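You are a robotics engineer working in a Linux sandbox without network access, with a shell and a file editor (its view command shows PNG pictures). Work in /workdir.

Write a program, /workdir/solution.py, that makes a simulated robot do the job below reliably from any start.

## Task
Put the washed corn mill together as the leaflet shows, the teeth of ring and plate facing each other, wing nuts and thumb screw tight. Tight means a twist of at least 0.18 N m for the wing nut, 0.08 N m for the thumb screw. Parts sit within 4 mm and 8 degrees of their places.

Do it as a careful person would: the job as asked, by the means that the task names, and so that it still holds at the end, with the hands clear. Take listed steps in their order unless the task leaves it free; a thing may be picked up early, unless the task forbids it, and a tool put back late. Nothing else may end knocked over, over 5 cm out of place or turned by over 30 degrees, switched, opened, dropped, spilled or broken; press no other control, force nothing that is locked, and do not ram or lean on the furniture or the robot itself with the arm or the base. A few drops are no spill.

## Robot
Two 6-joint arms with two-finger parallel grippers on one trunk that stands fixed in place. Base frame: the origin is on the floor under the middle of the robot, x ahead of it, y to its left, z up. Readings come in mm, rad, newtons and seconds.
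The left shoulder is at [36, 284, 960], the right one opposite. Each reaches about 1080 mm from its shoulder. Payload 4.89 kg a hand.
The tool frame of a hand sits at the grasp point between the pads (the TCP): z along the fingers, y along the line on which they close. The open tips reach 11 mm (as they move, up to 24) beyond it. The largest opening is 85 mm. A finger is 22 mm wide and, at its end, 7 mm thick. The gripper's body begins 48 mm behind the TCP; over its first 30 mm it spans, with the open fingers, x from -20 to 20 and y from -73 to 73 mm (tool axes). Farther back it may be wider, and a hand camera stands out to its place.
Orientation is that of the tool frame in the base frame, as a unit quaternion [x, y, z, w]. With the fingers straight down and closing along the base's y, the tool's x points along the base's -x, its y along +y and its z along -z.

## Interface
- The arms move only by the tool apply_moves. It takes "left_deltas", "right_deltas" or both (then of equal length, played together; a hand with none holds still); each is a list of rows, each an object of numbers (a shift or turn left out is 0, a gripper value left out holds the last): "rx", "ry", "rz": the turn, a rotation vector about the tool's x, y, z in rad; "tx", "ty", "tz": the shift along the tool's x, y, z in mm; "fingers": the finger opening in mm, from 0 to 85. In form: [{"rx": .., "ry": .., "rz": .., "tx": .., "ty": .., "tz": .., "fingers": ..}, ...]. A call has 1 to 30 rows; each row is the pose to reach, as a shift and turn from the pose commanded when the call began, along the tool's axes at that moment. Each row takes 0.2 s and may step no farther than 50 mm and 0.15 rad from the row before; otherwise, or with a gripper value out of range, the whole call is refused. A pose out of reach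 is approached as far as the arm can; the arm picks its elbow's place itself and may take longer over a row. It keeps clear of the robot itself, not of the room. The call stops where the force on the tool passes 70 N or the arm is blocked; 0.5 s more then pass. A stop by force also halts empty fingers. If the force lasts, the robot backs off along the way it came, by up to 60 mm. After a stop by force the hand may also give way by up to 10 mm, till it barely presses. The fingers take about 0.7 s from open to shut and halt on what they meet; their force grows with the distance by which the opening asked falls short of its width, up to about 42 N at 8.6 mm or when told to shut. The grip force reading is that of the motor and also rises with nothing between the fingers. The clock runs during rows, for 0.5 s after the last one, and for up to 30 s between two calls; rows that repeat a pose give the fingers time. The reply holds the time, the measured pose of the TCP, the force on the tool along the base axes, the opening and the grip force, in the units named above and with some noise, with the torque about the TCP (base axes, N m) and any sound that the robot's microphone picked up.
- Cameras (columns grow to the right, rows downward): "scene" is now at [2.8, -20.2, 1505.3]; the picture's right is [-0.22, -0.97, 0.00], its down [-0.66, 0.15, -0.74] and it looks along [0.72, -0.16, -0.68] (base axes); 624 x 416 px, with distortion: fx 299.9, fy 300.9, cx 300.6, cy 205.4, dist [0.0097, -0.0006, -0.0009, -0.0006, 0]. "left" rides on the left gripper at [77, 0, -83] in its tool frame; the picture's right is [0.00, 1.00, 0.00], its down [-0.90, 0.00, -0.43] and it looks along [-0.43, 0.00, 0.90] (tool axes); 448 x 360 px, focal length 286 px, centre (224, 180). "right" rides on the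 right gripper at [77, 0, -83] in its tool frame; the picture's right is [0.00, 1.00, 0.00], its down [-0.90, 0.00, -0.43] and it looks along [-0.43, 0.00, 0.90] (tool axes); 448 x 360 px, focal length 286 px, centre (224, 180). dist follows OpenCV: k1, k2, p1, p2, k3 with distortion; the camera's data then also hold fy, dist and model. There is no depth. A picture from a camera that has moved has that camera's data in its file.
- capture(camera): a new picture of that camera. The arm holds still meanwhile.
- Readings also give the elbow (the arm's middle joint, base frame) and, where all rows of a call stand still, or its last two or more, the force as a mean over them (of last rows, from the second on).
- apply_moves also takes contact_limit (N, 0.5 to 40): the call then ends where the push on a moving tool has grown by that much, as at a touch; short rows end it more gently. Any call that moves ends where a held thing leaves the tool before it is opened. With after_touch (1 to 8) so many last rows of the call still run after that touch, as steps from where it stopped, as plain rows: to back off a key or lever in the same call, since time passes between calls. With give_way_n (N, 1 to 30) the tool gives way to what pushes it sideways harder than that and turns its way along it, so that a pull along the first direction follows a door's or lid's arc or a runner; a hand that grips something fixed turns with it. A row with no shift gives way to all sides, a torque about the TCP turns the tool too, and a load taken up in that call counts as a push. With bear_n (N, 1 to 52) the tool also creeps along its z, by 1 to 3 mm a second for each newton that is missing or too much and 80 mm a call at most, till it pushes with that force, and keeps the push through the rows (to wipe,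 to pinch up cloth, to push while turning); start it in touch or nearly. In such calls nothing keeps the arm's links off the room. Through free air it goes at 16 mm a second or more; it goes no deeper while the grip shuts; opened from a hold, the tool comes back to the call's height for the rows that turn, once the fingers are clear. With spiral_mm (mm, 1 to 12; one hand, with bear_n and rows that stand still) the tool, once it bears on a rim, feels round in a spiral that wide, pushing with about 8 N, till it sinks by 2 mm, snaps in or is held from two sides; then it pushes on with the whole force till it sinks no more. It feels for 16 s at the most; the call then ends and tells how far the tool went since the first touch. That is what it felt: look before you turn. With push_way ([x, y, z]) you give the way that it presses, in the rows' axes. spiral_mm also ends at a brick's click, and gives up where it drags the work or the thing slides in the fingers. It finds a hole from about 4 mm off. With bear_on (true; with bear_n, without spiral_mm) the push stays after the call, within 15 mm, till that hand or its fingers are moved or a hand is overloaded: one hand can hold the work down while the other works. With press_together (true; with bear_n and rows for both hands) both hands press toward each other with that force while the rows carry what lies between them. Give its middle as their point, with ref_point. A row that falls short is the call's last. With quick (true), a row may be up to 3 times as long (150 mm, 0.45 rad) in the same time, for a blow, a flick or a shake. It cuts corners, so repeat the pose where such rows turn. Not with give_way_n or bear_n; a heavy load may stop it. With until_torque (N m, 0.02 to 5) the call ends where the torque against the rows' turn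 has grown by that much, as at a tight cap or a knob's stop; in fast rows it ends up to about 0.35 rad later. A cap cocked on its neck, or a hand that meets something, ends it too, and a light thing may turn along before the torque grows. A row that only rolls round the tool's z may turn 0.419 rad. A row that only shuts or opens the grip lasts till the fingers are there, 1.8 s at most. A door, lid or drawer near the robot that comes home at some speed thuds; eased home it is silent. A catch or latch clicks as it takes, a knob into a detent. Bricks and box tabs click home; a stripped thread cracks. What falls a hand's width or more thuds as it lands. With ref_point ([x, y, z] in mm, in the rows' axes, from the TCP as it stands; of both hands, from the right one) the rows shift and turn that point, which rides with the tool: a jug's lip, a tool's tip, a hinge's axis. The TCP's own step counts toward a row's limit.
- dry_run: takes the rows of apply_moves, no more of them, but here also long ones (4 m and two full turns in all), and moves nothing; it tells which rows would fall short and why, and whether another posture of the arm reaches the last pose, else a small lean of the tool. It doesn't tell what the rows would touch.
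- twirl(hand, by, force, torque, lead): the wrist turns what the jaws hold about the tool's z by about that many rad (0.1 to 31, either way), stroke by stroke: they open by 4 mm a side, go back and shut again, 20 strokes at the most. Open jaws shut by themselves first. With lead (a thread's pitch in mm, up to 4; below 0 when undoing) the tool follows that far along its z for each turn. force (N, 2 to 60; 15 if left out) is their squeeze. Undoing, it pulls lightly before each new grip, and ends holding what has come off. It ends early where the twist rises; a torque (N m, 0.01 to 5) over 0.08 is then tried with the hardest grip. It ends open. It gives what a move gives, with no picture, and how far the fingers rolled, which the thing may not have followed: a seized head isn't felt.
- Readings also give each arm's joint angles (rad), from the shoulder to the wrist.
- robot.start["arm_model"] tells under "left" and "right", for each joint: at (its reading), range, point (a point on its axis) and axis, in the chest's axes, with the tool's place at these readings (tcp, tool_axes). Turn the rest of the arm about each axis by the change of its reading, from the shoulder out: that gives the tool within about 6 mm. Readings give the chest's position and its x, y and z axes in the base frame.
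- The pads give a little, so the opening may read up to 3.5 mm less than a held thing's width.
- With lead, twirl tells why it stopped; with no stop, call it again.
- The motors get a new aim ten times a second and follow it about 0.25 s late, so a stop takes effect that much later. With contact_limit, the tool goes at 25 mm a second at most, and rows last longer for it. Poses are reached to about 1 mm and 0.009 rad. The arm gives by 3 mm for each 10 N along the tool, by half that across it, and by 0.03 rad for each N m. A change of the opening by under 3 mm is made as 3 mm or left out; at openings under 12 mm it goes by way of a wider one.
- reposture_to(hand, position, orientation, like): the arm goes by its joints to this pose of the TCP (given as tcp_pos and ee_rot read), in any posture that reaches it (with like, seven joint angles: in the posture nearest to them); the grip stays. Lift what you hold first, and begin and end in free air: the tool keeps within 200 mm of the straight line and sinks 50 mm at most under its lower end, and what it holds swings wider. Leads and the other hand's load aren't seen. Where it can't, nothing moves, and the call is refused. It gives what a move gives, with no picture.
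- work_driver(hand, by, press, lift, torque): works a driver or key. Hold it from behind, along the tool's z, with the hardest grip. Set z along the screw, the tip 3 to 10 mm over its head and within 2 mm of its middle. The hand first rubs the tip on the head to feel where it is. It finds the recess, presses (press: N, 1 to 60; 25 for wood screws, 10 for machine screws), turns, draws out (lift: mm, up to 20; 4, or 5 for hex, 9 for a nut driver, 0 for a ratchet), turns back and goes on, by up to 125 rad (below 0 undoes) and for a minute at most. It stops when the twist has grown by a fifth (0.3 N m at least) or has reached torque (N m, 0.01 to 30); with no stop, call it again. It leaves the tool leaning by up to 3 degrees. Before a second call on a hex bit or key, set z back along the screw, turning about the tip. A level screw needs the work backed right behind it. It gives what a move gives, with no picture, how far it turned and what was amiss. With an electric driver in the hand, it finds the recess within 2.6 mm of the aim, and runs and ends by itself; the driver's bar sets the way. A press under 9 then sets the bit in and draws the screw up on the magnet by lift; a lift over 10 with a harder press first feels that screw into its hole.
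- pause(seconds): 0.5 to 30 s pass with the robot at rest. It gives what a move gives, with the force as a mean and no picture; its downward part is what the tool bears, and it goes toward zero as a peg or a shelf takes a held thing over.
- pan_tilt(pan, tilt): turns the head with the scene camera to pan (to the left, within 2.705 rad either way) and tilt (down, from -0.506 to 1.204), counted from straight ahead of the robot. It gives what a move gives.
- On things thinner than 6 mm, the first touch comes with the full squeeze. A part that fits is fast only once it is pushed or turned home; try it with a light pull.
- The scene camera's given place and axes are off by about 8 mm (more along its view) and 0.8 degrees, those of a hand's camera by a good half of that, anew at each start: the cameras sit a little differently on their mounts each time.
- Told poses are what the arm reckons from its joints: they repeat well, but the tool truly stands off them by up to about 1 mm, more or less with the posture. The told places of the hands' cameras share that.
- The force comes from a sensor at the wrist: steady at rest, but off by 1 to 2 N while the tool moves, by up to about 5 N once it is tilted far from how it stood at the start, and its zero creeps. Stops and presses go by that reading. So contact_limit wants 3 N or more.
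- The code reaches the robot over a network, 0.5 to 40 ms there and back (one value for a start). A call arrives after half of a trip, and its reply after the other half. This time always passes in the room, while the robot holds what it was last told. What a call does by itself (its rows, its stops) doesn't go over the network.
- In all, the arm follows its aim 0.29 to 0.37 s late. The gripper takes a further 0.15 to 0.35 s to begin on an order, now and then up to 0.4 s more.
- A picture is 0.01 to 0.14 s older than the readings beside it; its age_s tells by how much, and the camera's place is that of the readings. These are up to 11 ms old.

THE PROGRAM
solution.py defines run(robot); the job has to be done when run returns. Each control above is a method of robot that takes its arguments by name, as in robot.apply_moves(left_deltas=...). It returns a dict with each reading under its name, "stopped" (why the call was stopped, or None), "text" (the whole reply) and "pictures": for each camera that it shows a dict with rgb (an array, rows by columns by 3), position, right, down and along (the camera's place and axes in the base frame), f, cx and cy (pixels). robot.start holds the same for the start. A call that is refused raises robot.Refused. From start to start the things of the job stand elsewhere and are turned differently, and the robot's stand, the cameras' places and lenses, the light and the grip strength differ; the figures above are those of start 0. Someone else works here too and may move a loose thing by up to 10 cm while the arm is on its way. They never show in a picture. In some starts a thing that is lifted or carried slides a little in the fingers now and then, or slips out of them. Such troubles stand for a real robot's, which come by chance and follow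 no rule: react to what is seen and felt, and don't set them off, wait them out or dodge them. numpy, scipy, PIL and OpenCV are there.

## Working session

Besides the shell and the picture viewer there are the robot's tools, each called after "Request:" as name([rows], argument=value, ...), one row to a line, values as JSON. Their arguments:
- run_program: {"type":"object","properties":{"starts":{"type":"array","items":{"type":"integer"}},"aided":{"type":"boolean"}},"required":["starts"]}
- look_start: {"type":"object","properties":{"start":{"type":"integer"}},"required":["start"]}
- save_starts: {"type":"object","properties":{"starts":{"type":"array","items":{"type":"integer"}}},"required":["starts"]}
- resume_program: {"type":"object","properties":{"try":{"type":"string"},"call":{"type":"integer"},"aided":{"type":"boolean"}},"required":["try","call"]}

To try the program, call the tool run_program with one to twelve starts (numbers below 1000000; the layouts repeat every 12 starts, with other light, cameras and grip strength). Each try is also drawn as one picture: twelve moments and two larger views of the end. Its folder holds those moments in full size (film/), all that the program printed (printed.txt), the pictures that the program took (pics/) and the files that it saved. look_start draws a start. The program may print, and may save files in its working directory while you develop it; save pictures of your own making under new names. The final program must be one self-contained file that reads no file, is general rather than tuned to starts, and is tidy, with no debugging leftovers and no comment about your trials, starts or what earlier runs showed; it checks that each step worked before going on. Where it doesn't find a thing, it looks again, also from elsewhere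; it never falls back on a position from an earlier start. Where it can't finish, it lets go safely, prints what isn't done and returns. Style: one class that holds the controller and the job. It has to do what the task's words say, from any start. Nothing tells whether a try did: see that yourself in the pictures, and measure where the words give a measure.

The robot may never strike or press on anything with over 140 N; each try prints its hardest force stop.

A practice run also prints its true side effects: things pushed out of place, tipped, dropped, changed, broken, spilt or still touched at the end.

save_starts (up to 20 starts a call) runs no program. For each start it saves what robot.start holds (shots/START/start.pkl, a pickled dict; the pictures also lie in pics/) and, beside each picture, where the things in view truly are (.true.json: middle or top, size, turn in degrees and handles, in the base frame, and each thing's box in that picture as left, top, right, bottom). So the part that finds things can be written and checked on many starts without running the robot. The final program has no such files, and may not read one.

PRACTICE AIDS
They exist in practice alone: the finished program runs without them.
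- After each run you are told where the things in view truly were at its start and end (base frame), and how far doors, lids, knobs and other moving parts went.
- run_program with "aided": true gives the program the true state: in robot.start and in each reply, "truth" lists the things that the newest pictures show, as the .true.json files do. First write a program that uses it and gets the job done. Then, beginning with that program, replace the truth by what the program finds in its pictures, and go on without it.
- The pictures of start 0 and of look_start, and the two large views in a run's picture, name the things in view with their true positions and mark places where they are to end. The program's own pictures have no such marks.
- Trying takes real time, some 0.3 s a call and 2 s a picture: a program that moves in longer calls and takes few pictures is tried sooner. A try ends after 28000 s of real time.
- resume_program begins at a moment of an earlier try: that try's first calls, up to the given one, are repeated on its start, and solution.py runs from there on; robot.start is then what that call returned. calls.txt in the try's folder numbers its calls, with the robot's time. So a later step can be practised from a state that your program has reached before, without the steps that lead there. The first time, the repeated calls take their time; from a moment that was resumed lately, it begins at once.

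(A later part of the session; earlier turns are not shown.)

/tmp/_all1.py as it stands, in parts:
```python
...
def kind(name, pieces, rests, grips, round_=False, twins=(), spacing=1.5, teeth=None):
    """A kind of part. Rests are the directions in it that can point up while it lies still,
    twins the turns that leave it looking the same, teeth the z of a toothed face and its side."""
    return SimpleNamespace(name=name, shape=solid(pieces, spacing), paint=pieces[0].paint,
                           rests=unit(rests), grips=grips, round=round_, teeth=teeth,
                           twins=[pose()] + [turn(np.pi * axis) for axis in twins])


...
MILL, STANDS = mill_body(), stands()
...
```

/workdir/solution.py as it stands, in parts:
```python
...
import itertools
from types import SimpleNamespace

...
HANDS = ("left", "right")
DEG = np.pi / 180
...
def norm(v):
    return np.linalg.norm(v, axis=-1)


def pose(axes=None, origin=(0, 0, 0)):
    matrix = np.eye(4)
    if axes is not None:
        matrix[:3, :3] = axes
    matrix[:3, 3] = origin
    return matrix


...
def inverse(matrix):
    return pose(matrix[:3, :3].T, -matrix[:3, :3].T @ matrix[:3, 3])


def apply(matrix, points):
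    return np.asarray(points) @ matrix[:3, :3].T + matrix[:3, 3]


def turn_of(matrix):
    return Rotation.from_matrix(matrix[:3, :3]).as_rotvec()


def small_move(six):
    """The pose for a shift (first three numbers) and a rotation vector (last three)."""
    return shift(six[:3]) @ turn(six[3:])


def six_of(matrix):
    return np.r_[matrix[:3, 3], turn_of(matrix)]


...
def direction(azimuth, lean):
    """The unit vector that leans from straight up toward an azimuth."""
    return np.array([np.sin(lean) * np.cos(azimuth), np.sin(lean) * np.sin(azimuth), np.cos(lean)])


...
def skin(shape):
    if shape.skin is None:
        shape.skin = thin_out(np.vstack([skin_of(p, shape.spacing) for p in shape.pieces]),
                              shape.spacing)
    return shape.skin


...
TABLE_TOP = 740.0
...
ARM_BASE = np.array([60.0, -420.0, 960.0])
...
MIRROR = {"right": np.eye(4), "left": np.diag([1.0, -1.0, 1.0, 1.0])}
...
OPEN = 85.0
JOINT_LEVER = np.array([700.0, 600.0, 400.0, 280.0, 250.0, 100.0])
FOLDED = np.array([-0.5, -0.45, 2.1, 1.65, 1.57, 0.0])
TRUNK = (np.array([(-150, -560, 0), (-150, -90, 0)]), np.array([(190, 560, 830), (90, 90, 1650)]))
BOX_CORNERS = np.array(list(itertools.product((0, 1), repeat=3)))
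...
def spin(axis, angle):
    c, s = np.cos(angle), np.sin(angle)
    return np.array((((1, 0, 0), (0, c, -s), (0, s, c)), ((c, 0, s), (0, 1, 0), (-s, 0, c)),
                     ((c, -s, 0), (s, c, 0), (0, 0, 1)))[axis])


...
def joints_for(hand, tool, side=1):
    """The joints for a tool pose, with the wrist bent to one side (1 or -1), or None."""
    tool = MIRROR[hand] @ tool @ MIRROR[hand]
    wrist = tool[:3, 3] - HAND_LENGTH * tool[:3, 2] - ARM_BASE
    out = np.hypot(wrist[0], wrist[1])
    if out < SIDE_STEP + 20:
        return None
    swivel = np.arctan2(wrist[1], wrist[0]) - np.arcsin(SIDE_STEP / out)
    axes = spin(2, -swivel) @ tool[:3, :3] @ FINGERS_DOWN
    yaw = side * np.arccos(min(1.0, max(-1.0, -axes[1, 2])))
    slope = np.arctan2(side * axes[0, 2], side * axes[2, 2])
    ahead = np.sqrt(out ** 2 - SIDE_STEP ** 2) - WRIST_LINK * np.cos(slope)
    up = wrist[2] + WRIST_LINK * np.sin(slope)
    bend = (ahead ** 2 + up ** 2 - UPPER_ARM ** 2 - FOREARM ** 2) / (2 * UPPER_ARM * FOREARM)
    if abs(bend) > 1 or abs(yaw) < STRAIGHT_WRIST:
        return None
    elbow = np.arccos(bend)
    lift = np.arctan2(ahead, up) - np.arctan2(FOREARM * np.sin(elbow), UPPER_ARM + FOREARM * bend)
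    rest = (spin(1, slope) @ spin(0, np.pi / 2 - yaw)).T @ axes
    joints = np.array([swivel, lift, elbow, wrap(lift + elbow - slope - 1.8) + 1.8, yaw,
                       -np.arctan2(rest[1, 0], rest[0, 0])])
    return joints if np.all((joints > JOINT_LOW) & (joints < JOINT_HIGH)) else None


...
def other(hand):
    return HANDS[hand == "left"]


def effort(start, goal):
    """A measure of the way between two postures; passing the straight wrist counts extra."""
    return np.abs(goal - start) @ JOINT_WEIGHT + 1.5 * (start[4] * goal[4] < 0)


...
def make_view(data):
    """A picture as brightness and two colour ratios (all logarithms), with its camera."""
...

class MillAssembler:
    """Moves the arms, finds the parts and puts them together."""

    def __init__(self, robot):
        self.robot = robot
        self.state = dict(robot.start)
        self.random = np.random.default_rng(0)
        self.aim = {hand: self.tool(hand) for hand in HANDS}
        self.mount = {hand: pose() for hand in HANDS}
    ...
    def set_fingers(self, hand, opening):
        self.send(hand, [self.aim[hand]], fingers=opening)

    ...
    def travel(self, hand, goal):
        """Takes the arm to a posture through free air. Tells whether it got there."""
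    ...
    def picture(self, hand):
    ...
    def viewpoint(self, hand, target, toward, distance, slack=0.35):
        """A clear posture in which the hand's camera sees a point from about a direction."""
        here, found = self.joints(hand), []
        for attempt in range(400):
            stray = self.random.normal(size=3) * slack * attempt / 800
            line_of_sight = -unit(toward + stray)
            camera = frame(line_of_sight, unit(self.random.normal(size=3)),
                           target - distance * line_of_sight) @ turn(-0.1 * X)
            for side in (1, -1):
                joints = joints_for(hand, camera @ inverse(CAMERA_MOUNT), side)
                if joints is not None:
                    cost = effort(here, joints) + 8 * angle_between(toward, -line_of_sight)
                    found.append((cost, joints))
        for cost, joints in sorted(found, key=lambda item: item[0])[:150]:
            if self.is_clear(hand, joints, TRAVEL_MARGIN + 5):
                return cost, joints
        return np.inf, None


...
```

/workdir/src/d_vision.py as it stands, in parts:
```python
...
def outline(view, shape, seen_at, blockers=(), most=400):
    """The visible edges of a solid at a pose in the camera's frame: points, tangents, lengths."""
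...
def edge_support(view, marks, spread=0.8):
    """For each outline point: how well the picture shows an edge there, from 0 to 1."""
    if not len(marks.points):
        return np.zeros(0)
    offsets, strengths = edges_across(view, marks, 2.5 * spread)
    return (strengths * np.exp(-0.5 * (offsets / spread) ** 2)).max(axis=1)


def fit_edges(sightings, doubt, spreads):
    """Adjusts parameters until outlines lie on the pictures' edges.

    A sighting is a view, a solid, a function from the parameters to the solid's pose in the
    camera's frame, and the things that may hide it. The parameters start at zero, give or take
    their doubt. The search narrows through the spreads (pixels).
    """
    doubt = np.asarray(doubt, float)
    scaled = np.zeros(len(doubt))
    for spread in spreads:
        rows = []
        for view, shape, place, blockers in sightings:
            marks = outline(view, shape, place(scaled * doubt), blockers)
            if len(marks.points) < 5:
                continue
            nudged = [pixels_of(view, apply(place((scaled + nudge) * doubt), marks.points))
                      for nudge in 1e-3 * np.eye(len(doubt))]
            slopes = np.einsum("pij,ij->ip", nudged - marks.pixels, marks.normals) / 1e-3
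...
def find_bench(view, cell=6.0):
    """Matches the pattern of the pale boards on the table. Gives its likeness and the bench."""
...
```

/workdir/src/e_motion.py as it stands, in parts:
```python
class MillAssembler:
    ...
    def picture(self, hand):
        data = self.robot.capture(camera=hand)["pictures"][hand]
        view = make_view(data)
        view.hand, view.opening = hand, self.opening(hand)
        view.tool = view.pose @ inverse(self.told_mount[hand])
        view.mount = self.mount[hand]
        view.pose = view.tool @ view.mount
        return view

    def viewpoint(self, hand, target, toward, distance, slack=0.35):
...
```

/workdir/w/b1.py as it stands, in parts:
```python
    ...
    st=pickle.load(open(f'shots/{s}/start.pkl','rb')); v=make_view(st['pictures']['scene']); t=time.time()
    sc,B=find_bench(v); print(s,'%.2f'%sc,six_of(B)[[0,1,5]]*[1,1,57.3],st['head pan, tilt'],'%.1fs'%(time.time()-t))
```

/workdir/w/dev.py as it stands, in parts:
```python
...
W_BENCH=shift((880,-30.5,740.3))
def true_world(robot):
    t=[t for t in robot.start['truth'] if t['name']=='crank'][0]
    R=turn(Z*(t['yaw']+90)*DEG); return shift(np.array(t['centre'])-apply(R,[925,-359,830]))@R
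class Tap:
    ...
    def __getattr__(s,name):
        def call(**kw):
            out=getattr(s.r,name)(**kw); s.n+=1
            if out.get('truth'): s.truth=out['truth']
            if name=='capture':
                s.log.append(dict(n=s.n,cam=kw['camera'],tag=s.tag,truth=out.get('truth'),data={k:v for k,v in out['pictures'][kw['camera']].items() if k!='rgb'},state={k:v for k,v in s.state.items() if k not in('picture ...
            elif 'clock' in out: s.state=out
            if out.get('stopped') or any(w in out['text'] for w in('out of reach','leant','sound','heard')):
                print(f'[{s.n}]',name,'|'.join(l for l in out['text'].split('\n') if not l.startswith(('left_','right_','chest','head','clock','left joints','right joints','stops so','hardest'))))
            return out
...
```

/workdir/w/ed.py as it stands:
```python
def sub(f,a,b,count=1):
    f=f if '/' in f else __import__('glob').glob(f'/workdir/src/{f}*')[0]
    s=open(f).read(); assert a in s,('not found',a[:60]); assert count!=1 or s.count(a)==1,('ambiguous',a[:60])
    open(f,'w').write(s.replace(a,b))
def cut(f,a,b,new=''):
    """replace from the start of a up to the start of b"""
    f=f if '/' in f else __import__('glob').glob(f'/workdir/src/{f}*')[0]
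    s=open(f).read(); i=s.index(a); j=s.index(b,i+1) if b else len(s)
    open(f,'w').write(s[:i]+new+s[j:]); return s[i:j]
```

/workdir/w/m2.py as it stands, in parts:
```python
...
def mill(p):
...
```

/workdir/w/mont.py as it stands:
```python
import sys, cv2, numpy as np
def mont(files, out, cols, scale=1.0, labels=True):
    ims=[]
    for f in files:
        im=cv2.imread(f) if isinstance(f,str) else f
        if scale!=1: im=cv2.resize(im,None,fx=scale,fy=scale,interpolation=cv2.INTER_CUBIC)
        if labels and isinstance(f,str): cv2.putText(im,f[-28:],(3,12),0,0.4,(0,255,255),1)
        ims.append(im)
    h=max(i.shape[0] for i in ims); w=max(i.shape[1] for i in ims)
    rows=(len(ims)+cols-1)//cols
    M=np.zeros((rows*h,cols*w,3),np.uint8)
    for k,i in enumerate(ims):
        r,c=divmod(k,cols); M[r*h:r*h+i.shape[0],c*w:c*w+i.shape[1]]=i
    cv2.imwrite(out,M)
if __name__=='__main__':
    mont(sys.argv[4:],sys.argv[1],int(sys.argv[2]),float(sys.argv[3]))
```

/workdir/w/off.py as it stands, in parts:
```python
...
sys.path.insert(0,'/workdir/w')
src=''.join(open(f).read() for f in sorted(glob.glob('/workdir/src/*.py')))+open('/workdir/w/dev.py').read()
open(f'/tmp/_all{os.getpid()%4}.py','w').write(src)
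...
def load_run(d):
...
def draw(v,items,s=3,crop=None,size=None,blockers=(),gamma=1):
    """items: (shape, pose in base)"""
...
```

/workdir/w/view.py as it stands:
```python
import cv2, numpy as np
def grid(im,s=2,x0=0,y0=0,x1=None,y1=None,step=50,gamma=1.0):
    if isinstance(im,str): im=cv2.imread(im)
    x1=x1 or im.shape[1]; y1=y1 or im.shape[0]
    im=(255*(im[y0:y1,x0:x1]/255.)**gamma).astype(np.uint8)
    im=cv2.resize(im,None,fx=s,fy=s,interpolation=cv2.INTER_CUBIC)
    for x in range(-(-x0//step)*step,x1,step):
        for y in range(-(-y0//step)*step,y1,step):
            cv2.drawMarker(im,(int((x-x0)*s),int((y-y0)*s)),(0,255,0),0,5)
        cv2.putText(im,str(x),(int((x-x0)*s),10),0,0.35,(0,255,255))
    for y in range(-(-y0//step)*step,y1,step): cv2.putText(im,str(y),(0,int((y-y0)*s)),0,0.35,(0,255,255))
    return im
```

```bash
cd /workdir && python - <<'EOF'
exec(open('/workdir/w/ed.py').read())
sub('e','''        view.pose = view.tool @ view.mount
''','''        view.pose = view.tool @ view.mount
        self.aim[hand] = view.tool
''')
sub('e','class MillAssembler:','''class Setback(Exception):
    """A step did not come out as it should."""


class MillAssembler:''')
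EOF
cat > src/f_looking.py <<'EOF'

    def look(self, hand, target, toward, distance, slack=0.35):
        """A picture of a point from about a direction, or None if the hand cannot get there."""
        joints = self.viewpoint(hand, target, toward, distance, slack)
        if joints is None or not self.travel(hand, joints):
            return None
        return self.picture(hand)

    def nearest_hands(self, point, hands):
        return sorted(hands, key=lambda hand: norm(apply(MIRROR[hand], ARM_BASE) - point))

    def take_turn(self, hand):
        """Folds the other arm away so that this one has the table to itself."""
        if effort(self.joints(other(hand)), FOLDED) > 0.2:
            self.travel(other(hand), FOLDED)

    def map_obstacles(self, without=None):
        placed = [(MILL, self.bench), (STANDS, self.bench)]
        placed += [(thing.kind.shape, thing.pose) for thing in self.things
                   if thing is not without and thing.pose is not None]
        self.cloud = cKDTree(np.vstack([apply(where, skin(shape)) for shape, where in placed]))

    def find_mill(self):
        """Finds the bench with the head camera and confirms it with a hand camera."""
        for hand in HANDS:
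            self.travel(hand, FOLDED)
            self.set_fingers(hand, OPEN)
        pan = self.state["head pan, tilt"][0]
        for glance in (0, 0.5, -0.5, 1.0, -1.0):
            self.state = self.robot.pan_tilt(pan=pan + glance, tilt=0.7)
            scene = make_view(self.robot.capture(camera="scene")["pictures"]["scene"])
            likeness, self.bench = find_bench(scene)
            print("scene", likeness, six_of(self.bench))
            if likeness < 0.25:
                continue
            self.map_obstacles()
            target = apply(self.bench, (-110, 0, 0))
            hand = self.nearest_hands(target, HANDS)[0]
            view = self.look(hand, target, self.bench[:3, :3] @ direction(2.6, 0.3), 430)
            if view is not None:
                likeness, self.bench = find_bench(view)
                print("hand", likeness, six_of(self.bench))
                if likeness > 0.25:
                    self.map_obstacles()
                    return view
            self.travel(hand, FOLDED)
        return None

    def calibrate(self, views, spreads):
        """Fits the bench and the mounts of the hand cameras to pictures of the mill."""
        def mount(x, hand):
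            return self.told_mount[hand] @ small_move(x[6 + 6 * HANDS.index(hand):][:6])

        def place(x, view):
            return inverse(view.tool @ mount(x, view.hand)) @ level @ small_move(x[:6])

        level = pose(spin(2, turn_of(self.bench)[2]), (*self.bench[:2, 3], TABLE_TOP))
        start = np.concatenate([six_of(inverse(level) @ self.bench)] + [
            six_of(inverse(self.told_mount[hand]) @ self.mount[hand]) for hand in HANDS])
        sightings = [(view, shape, partial(place, view=view), ())
                     for view in views for shape in (MILL, STANDS)]
        x = fit_edges(sightings, [10, 10, 1, 1e-4, 1e-4, 0.02] + [3, 3, 6, 0.01, 0.01, 0.01] * 2,
                      spreads, start)
        self.bench = level @ small_move(x[:6])
        self.mount = {hand: mount(x, hand) for hand in HANDS}
        for view in views:
            view.mount = self.mount[view.hand]
            view.pose = view.tool @ view.mount

    def study_mill(self, hand, views):
        """Looks at the mill from all round to calibrate a hand's camera; adds to the views."""
        self.take_turn(hand)
        target, side = apply(self.bench, (0, -20, 120)), 1 if hand == "left" else -1
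        for azimuth, lean in ((30, 15), (65, 55), (5, 62), (-50, 50)):
            toward = self.bench[:3, :3] @ direction(np.pi - side * azimuth * DEG, lean * DEG)
            view = self.look(hand, target, toward, 250)
            if view is not None:
                views.append(view)
        own = [view for view in views if view.hand == hand]
        if len(own) >= 3:
            self.calibrate(views, (8, 6, 4, 3, 2, 1.5, 1, 0.7, 0.7))
            self.map_obstacles()
            print(hand, [round(support(MILL, self.bench, [v]), 2) for v in own], six_of(self.bench),
                  six_of(inverse(self.told_mount[hand]) @ self.mount[hand]) * [1, 1, 1, 57, 57, 57])
            if support(MILL, self.bench, own) > 0.3:
                self.hands.append(hand)

    def scan(self, hand, targets):
        """Pictures from above of those points of the bench that are nearest to a hand."""
        views = []
        for target in apply(self.bench, targets):
            if self.nearest_hands(target, self.hands)[0] == hand:
                self.take_turn(hand)
                views.append(self.look(hand, target, Z, 310, slack=0.6))
        return [view for view in views if view is not None]
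EOF
python - <<'EOF'
exec(open('/workdir/w/ed.py').read())
sub('e','''                return cost, joints
        return np.inf, None''','''                return joints
        return None''')
sub('e','for cost, joints in sorted(found','for _, joints in sorted(found')
sub('a','from types','from functools import partial\nfrom types')
sub('c','FOLDED = np.array([-0.5, -0.45, 2.1, 1.65, 1.57, 0.0])\nASIDE = np.array([-1.0, -0.5, 2.1, 1.6, 1.57, 0.0])','FOLDED = np.array([-0.7, -0.5, 2.1, 1.6, 1.57, 0.0])')
sub('d','def fit_edges(sightings, doubt, spreads):','def fit_edges(sightings, doubt, spreads, start=0.0):')
sub('d','    scaled = np.zeros(len(doubt))\n    for spread','    scaled = start / doubt\n    for spread')
sub('d','The parameters start at zero, give or take','The parameters are zero, give or take')
sub('d','def fit_edges(','''def support(shape, where, views, blockers=()):
    """The share of a solid's outline that pictures show as edges."""
    shown = whole = 0.0
    for view in views:
        marks = outline(view, shape, inverse(view.pose) @ where, blockers)
        shown += edge_support(view, marks) @ marks.lengths
        whole += marks.lengths.sum()
    return shown / (whole + 10)


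def fit_edges(''')
s=open('/workdir/w/dev.py').read()
s+='''def dump(m,tap):
    pickle.dump(tap.log,open('log.pkl','wb')); pickle.dump(dict(told=m.told_mount,mount=m.mount,bench=m.bench,hands=m.hands),open('cal.pkl','wb'))
'''
open('/workdir/w/dev.py','w').write(s)
EOF
cat > w/t2.py <<'EOF'
def run(robot):
    tap=Tap(robot); m=MillAssembler(tap); t=time.process_time()
    try:
        tap.tag='mill'; views=[m.find_mill()]
        for h in m.nearest_hands(m.bench[:3,3],HANDS): m.study_mill(h,views)
        print('true',six_of(true_world(robot)@W_BENCH),'cpu',time.process_time()-t,m.state['clock'])
        tap.tag='scan'
        T=[(-180,y,0) for y in(-90,-270,-450)]+[(50,y,0) for y in(-430,-220)]+[(-180,y,0) for y in(90,270)]+[(50,y,0) for y in(300,130)]
        for h in m.hands[::-1]: print(h,len(m.scan(h,T)))
        print('cpu',time.process_time()-t,m.state['clock'])
    except Exception: traceback.print_exc()
    dump(m,tap)
EOF
cat src/*.py w/dev.py w/t2.py > solution.py; python -c "exec(open('solution.py').read())"
```

```text
(no output)
```

Request:
run_program(starts=[28,26], aided=true)

```text
start 28: the program ran to its end; ended at 80 s after 44 calls; force stops 0; side effects: none; picture: runs/010_start28/film.png
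truly, at the start (base frame, mm): feed auger middle [351.0, 564.0, 764.0], turned -49.0 degrees; grinding ring middle [517.0, 435.0, 777.0], turned -45.0 degrees; grinding plate middle [639.0, 336.0, 759.0], turned -50.0 degrees; brass collar middle [548.0, 527.0, 751.0], turned -11.0 degrees; yoke middle [611.0, 724.0, 758.0], turned 85.0 degrees; nylon spacer middle [865.0, 213.0, 753.0], turned 70.0 degrees; crank middle [943.0, 365.0, 830.0], turned -45.0 degrees; hopper middle [841.0, 491.0, 778.0], turned -54.0 degrees; wooden hopper lid middle [760.0, 364.0, 757.0], turned -89.0 degrees; small enamel cup middle [488.0, 587.0, 757.0], turned -35.0 degrees; wing nut middle [647.0, 419.0, 747.0], turned -52.0 degrees; wing nut middle [578.0, 359.0, 755.0], turned -96.0 degrees; thumb screw middle [794.0, 122.0, 746.0], turned -51.0 degrees
truly, at the end (base frame, mm): feed auger middle [351.0, 564.0, 764.0], turned -49.0 degrees; grinding ring middle [517.0, 435.0, 777.0], turned -45.0 degrees; grinding plate middle [639.0, 336.0, 759.0], turned -50.0 degrees; brass collar middle [548.0, 527.0, 751.0], turned -11.0 degrees; yoke middle [611.0, 724.0, 758.0], turned 85.0 degrees; nylon spacer middle [865.0, 213.0, 753.0], turned 70.0 degrees; crank middle [943.0, 365.0, 830.0], turned -45.0 degrees; hopper middle [841.0, 491.0, 778.0], turned -54.0 degrees; wooden hopper lid middle [760.0, 364.0, 757.0], turned -89.0 degrees; small enamel cup middle [488.0, 587.0, 757.0], turned -35.0 degrees; wing nut middle [647.0, 419.0, 747.0], turned -52.0 degrees; wing nut middle [578.0, 359.0, 755.0], turned -96.0 degrees; thumb screw middle [794.0, 122.0, 746.0], turned -51.0 degrees; scrap tray middle [339.0, 820.0, 751.0], turned -45.0 degrees; leaflet middle [572.0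, 1010.0, 873.0], turned -45.0 degrees; new brass impeller middle [226.0, 764.0, 752.0], turned -45.0 degrees
scene 0.42935264 [678.   550.   740.     0.     0.     0.77]
hand 0.33560738 [684.   562.   740.     0.     0.     0.77]
left [np.float64(0.52), np.float64(0.46), np.float64(0.49), np.float64(0.48), np.float64(0.49)] [679.36 565.74 740.81  -0.    -0.     0.78] [ 5.    4.29  7.31  0.06 -0.47 -0.78]
right [np.float64(0.64), np.float64(0.64), np.float64(0.68)] [679.41 565.63 740.48  -0.    -0.     0.78] [-1.84 -1.   -6.65 -0.02  0.23  0.17]
true [678.9  565.46 740.3    0.     0.     0.79] cpu 3.242860248 46.3
right 0
left 9
cpu 4.201772447 80.3

start 26: the program ran to its end; ended at 94 s after 45 calls; force stops 0; side effects: none; picture: runs/010_start26/film.png
truly, at the start (base frame, mm): feed auger middle [676.0, -65.0, 764.0], turned -90.0 degrees; grinding ring middle [673.0, -209.0, 777.0], turned -90.0 degrees; grinding plate middle [713.0, -331.0, 756.0], turned 180.0 degrees; brass collar middle [748.0, -146.0, 751.0], turned 13.0 degrees; yoke middle [877.0, -26.0, 758.0], turned 124.0 degrees; nylon spacer middle [790.0, -207.0, 753.0], turned -160.0 degrees; crank middle [925.0, -559.0, 830.0], turned -90.0 degrees; hopper middle [766.0, -593.0, 778.0], turned -107.0 degrees; wooden hopper lid middle [856.0, -446.0, 757.0], turned -90.0 degrees; small enamel cup middle [740.0, -37.0, 757.0], turned -14.0 degrees; wing nut middle [939.0, -462.0, 747.0], turned 86.0 degrees; wing nut middle [942.0, -422.0, 747.0], turned -168.0 degrees; thumb screw middle [870.0, -588.0, 746.0], turned 46.0 degrees
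truly, at the end (base frame, mm): feed auger middle [676.0, -65.0, 764.0], turned -90.0 degrees; grinding ring middle [673.0, -209.0, 777.0], turned -90.0 degrees; grinding plate middle [713.0, -331.0, 756.0], turned 180.0 degrees; brass collar middle [748.0, -146.0, 751.0], turned 13.0 degrees; yoke middle [877.0, -26.0, 758.0], turned 124.0 degrees; nylon spacer middle [790.0, -207.0, 753.0], turned -160.0 degrees; small enamel cup middle [740.0, -37.0, 757.0], turned -14.0 degrees; leaflet middle [1119.0, 160.0, 873.0], turned -90.0 degrees; scrap tray middle [820.0, 190.0, 751.0], turned -90.0 degrees
scene 0.4084879 [ 864.   -224.    740.      0.      0.     -0.03]
hand 0.3498318 [ 876. -218.  740.    0.    0.    0.]
right [np.float64(0.61), np.float64(0.58), np.float64(0.52), np.float64(0.61), np.float64(0.57)] [ 879.46 -229.4   740.8    -0.      0.      0.  ] [ 2.79  2.8   8.14 -0.75  0.21  0.  ]
left [np.float64(0.6), np.float64(0.52), np.float64(0.41), np.float64(0.52)] [ 879.18 -229.75  740.55   -0.      0.     -0.  ] [ 3.33 -0.76 -4.63  0.32  0.16  0.21]
true [ 880.  -230.5  740.3    0.     0.     0. ] cpu 3.413458687 57.3
left 2
right 7
cpu 4.4152658449999995 93.7
```

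```bash
cd /workdir && cat > w/v1.py <<'EOF'
exec(open('/workdir/w/off.py').read())
V=load_run('010_start28')
ims=[draw(v,[(MILL,v.bench),(STANDS,v.bench)],s=1,crop=(0,0,448,360)) for v in (V[2],V[3],V[7])]+[v.bgr for v in V if v.tag=='scan']
mont(ims,'w/a.png',3)
EOF
python w/v1.py
```

```text
(no output)
```

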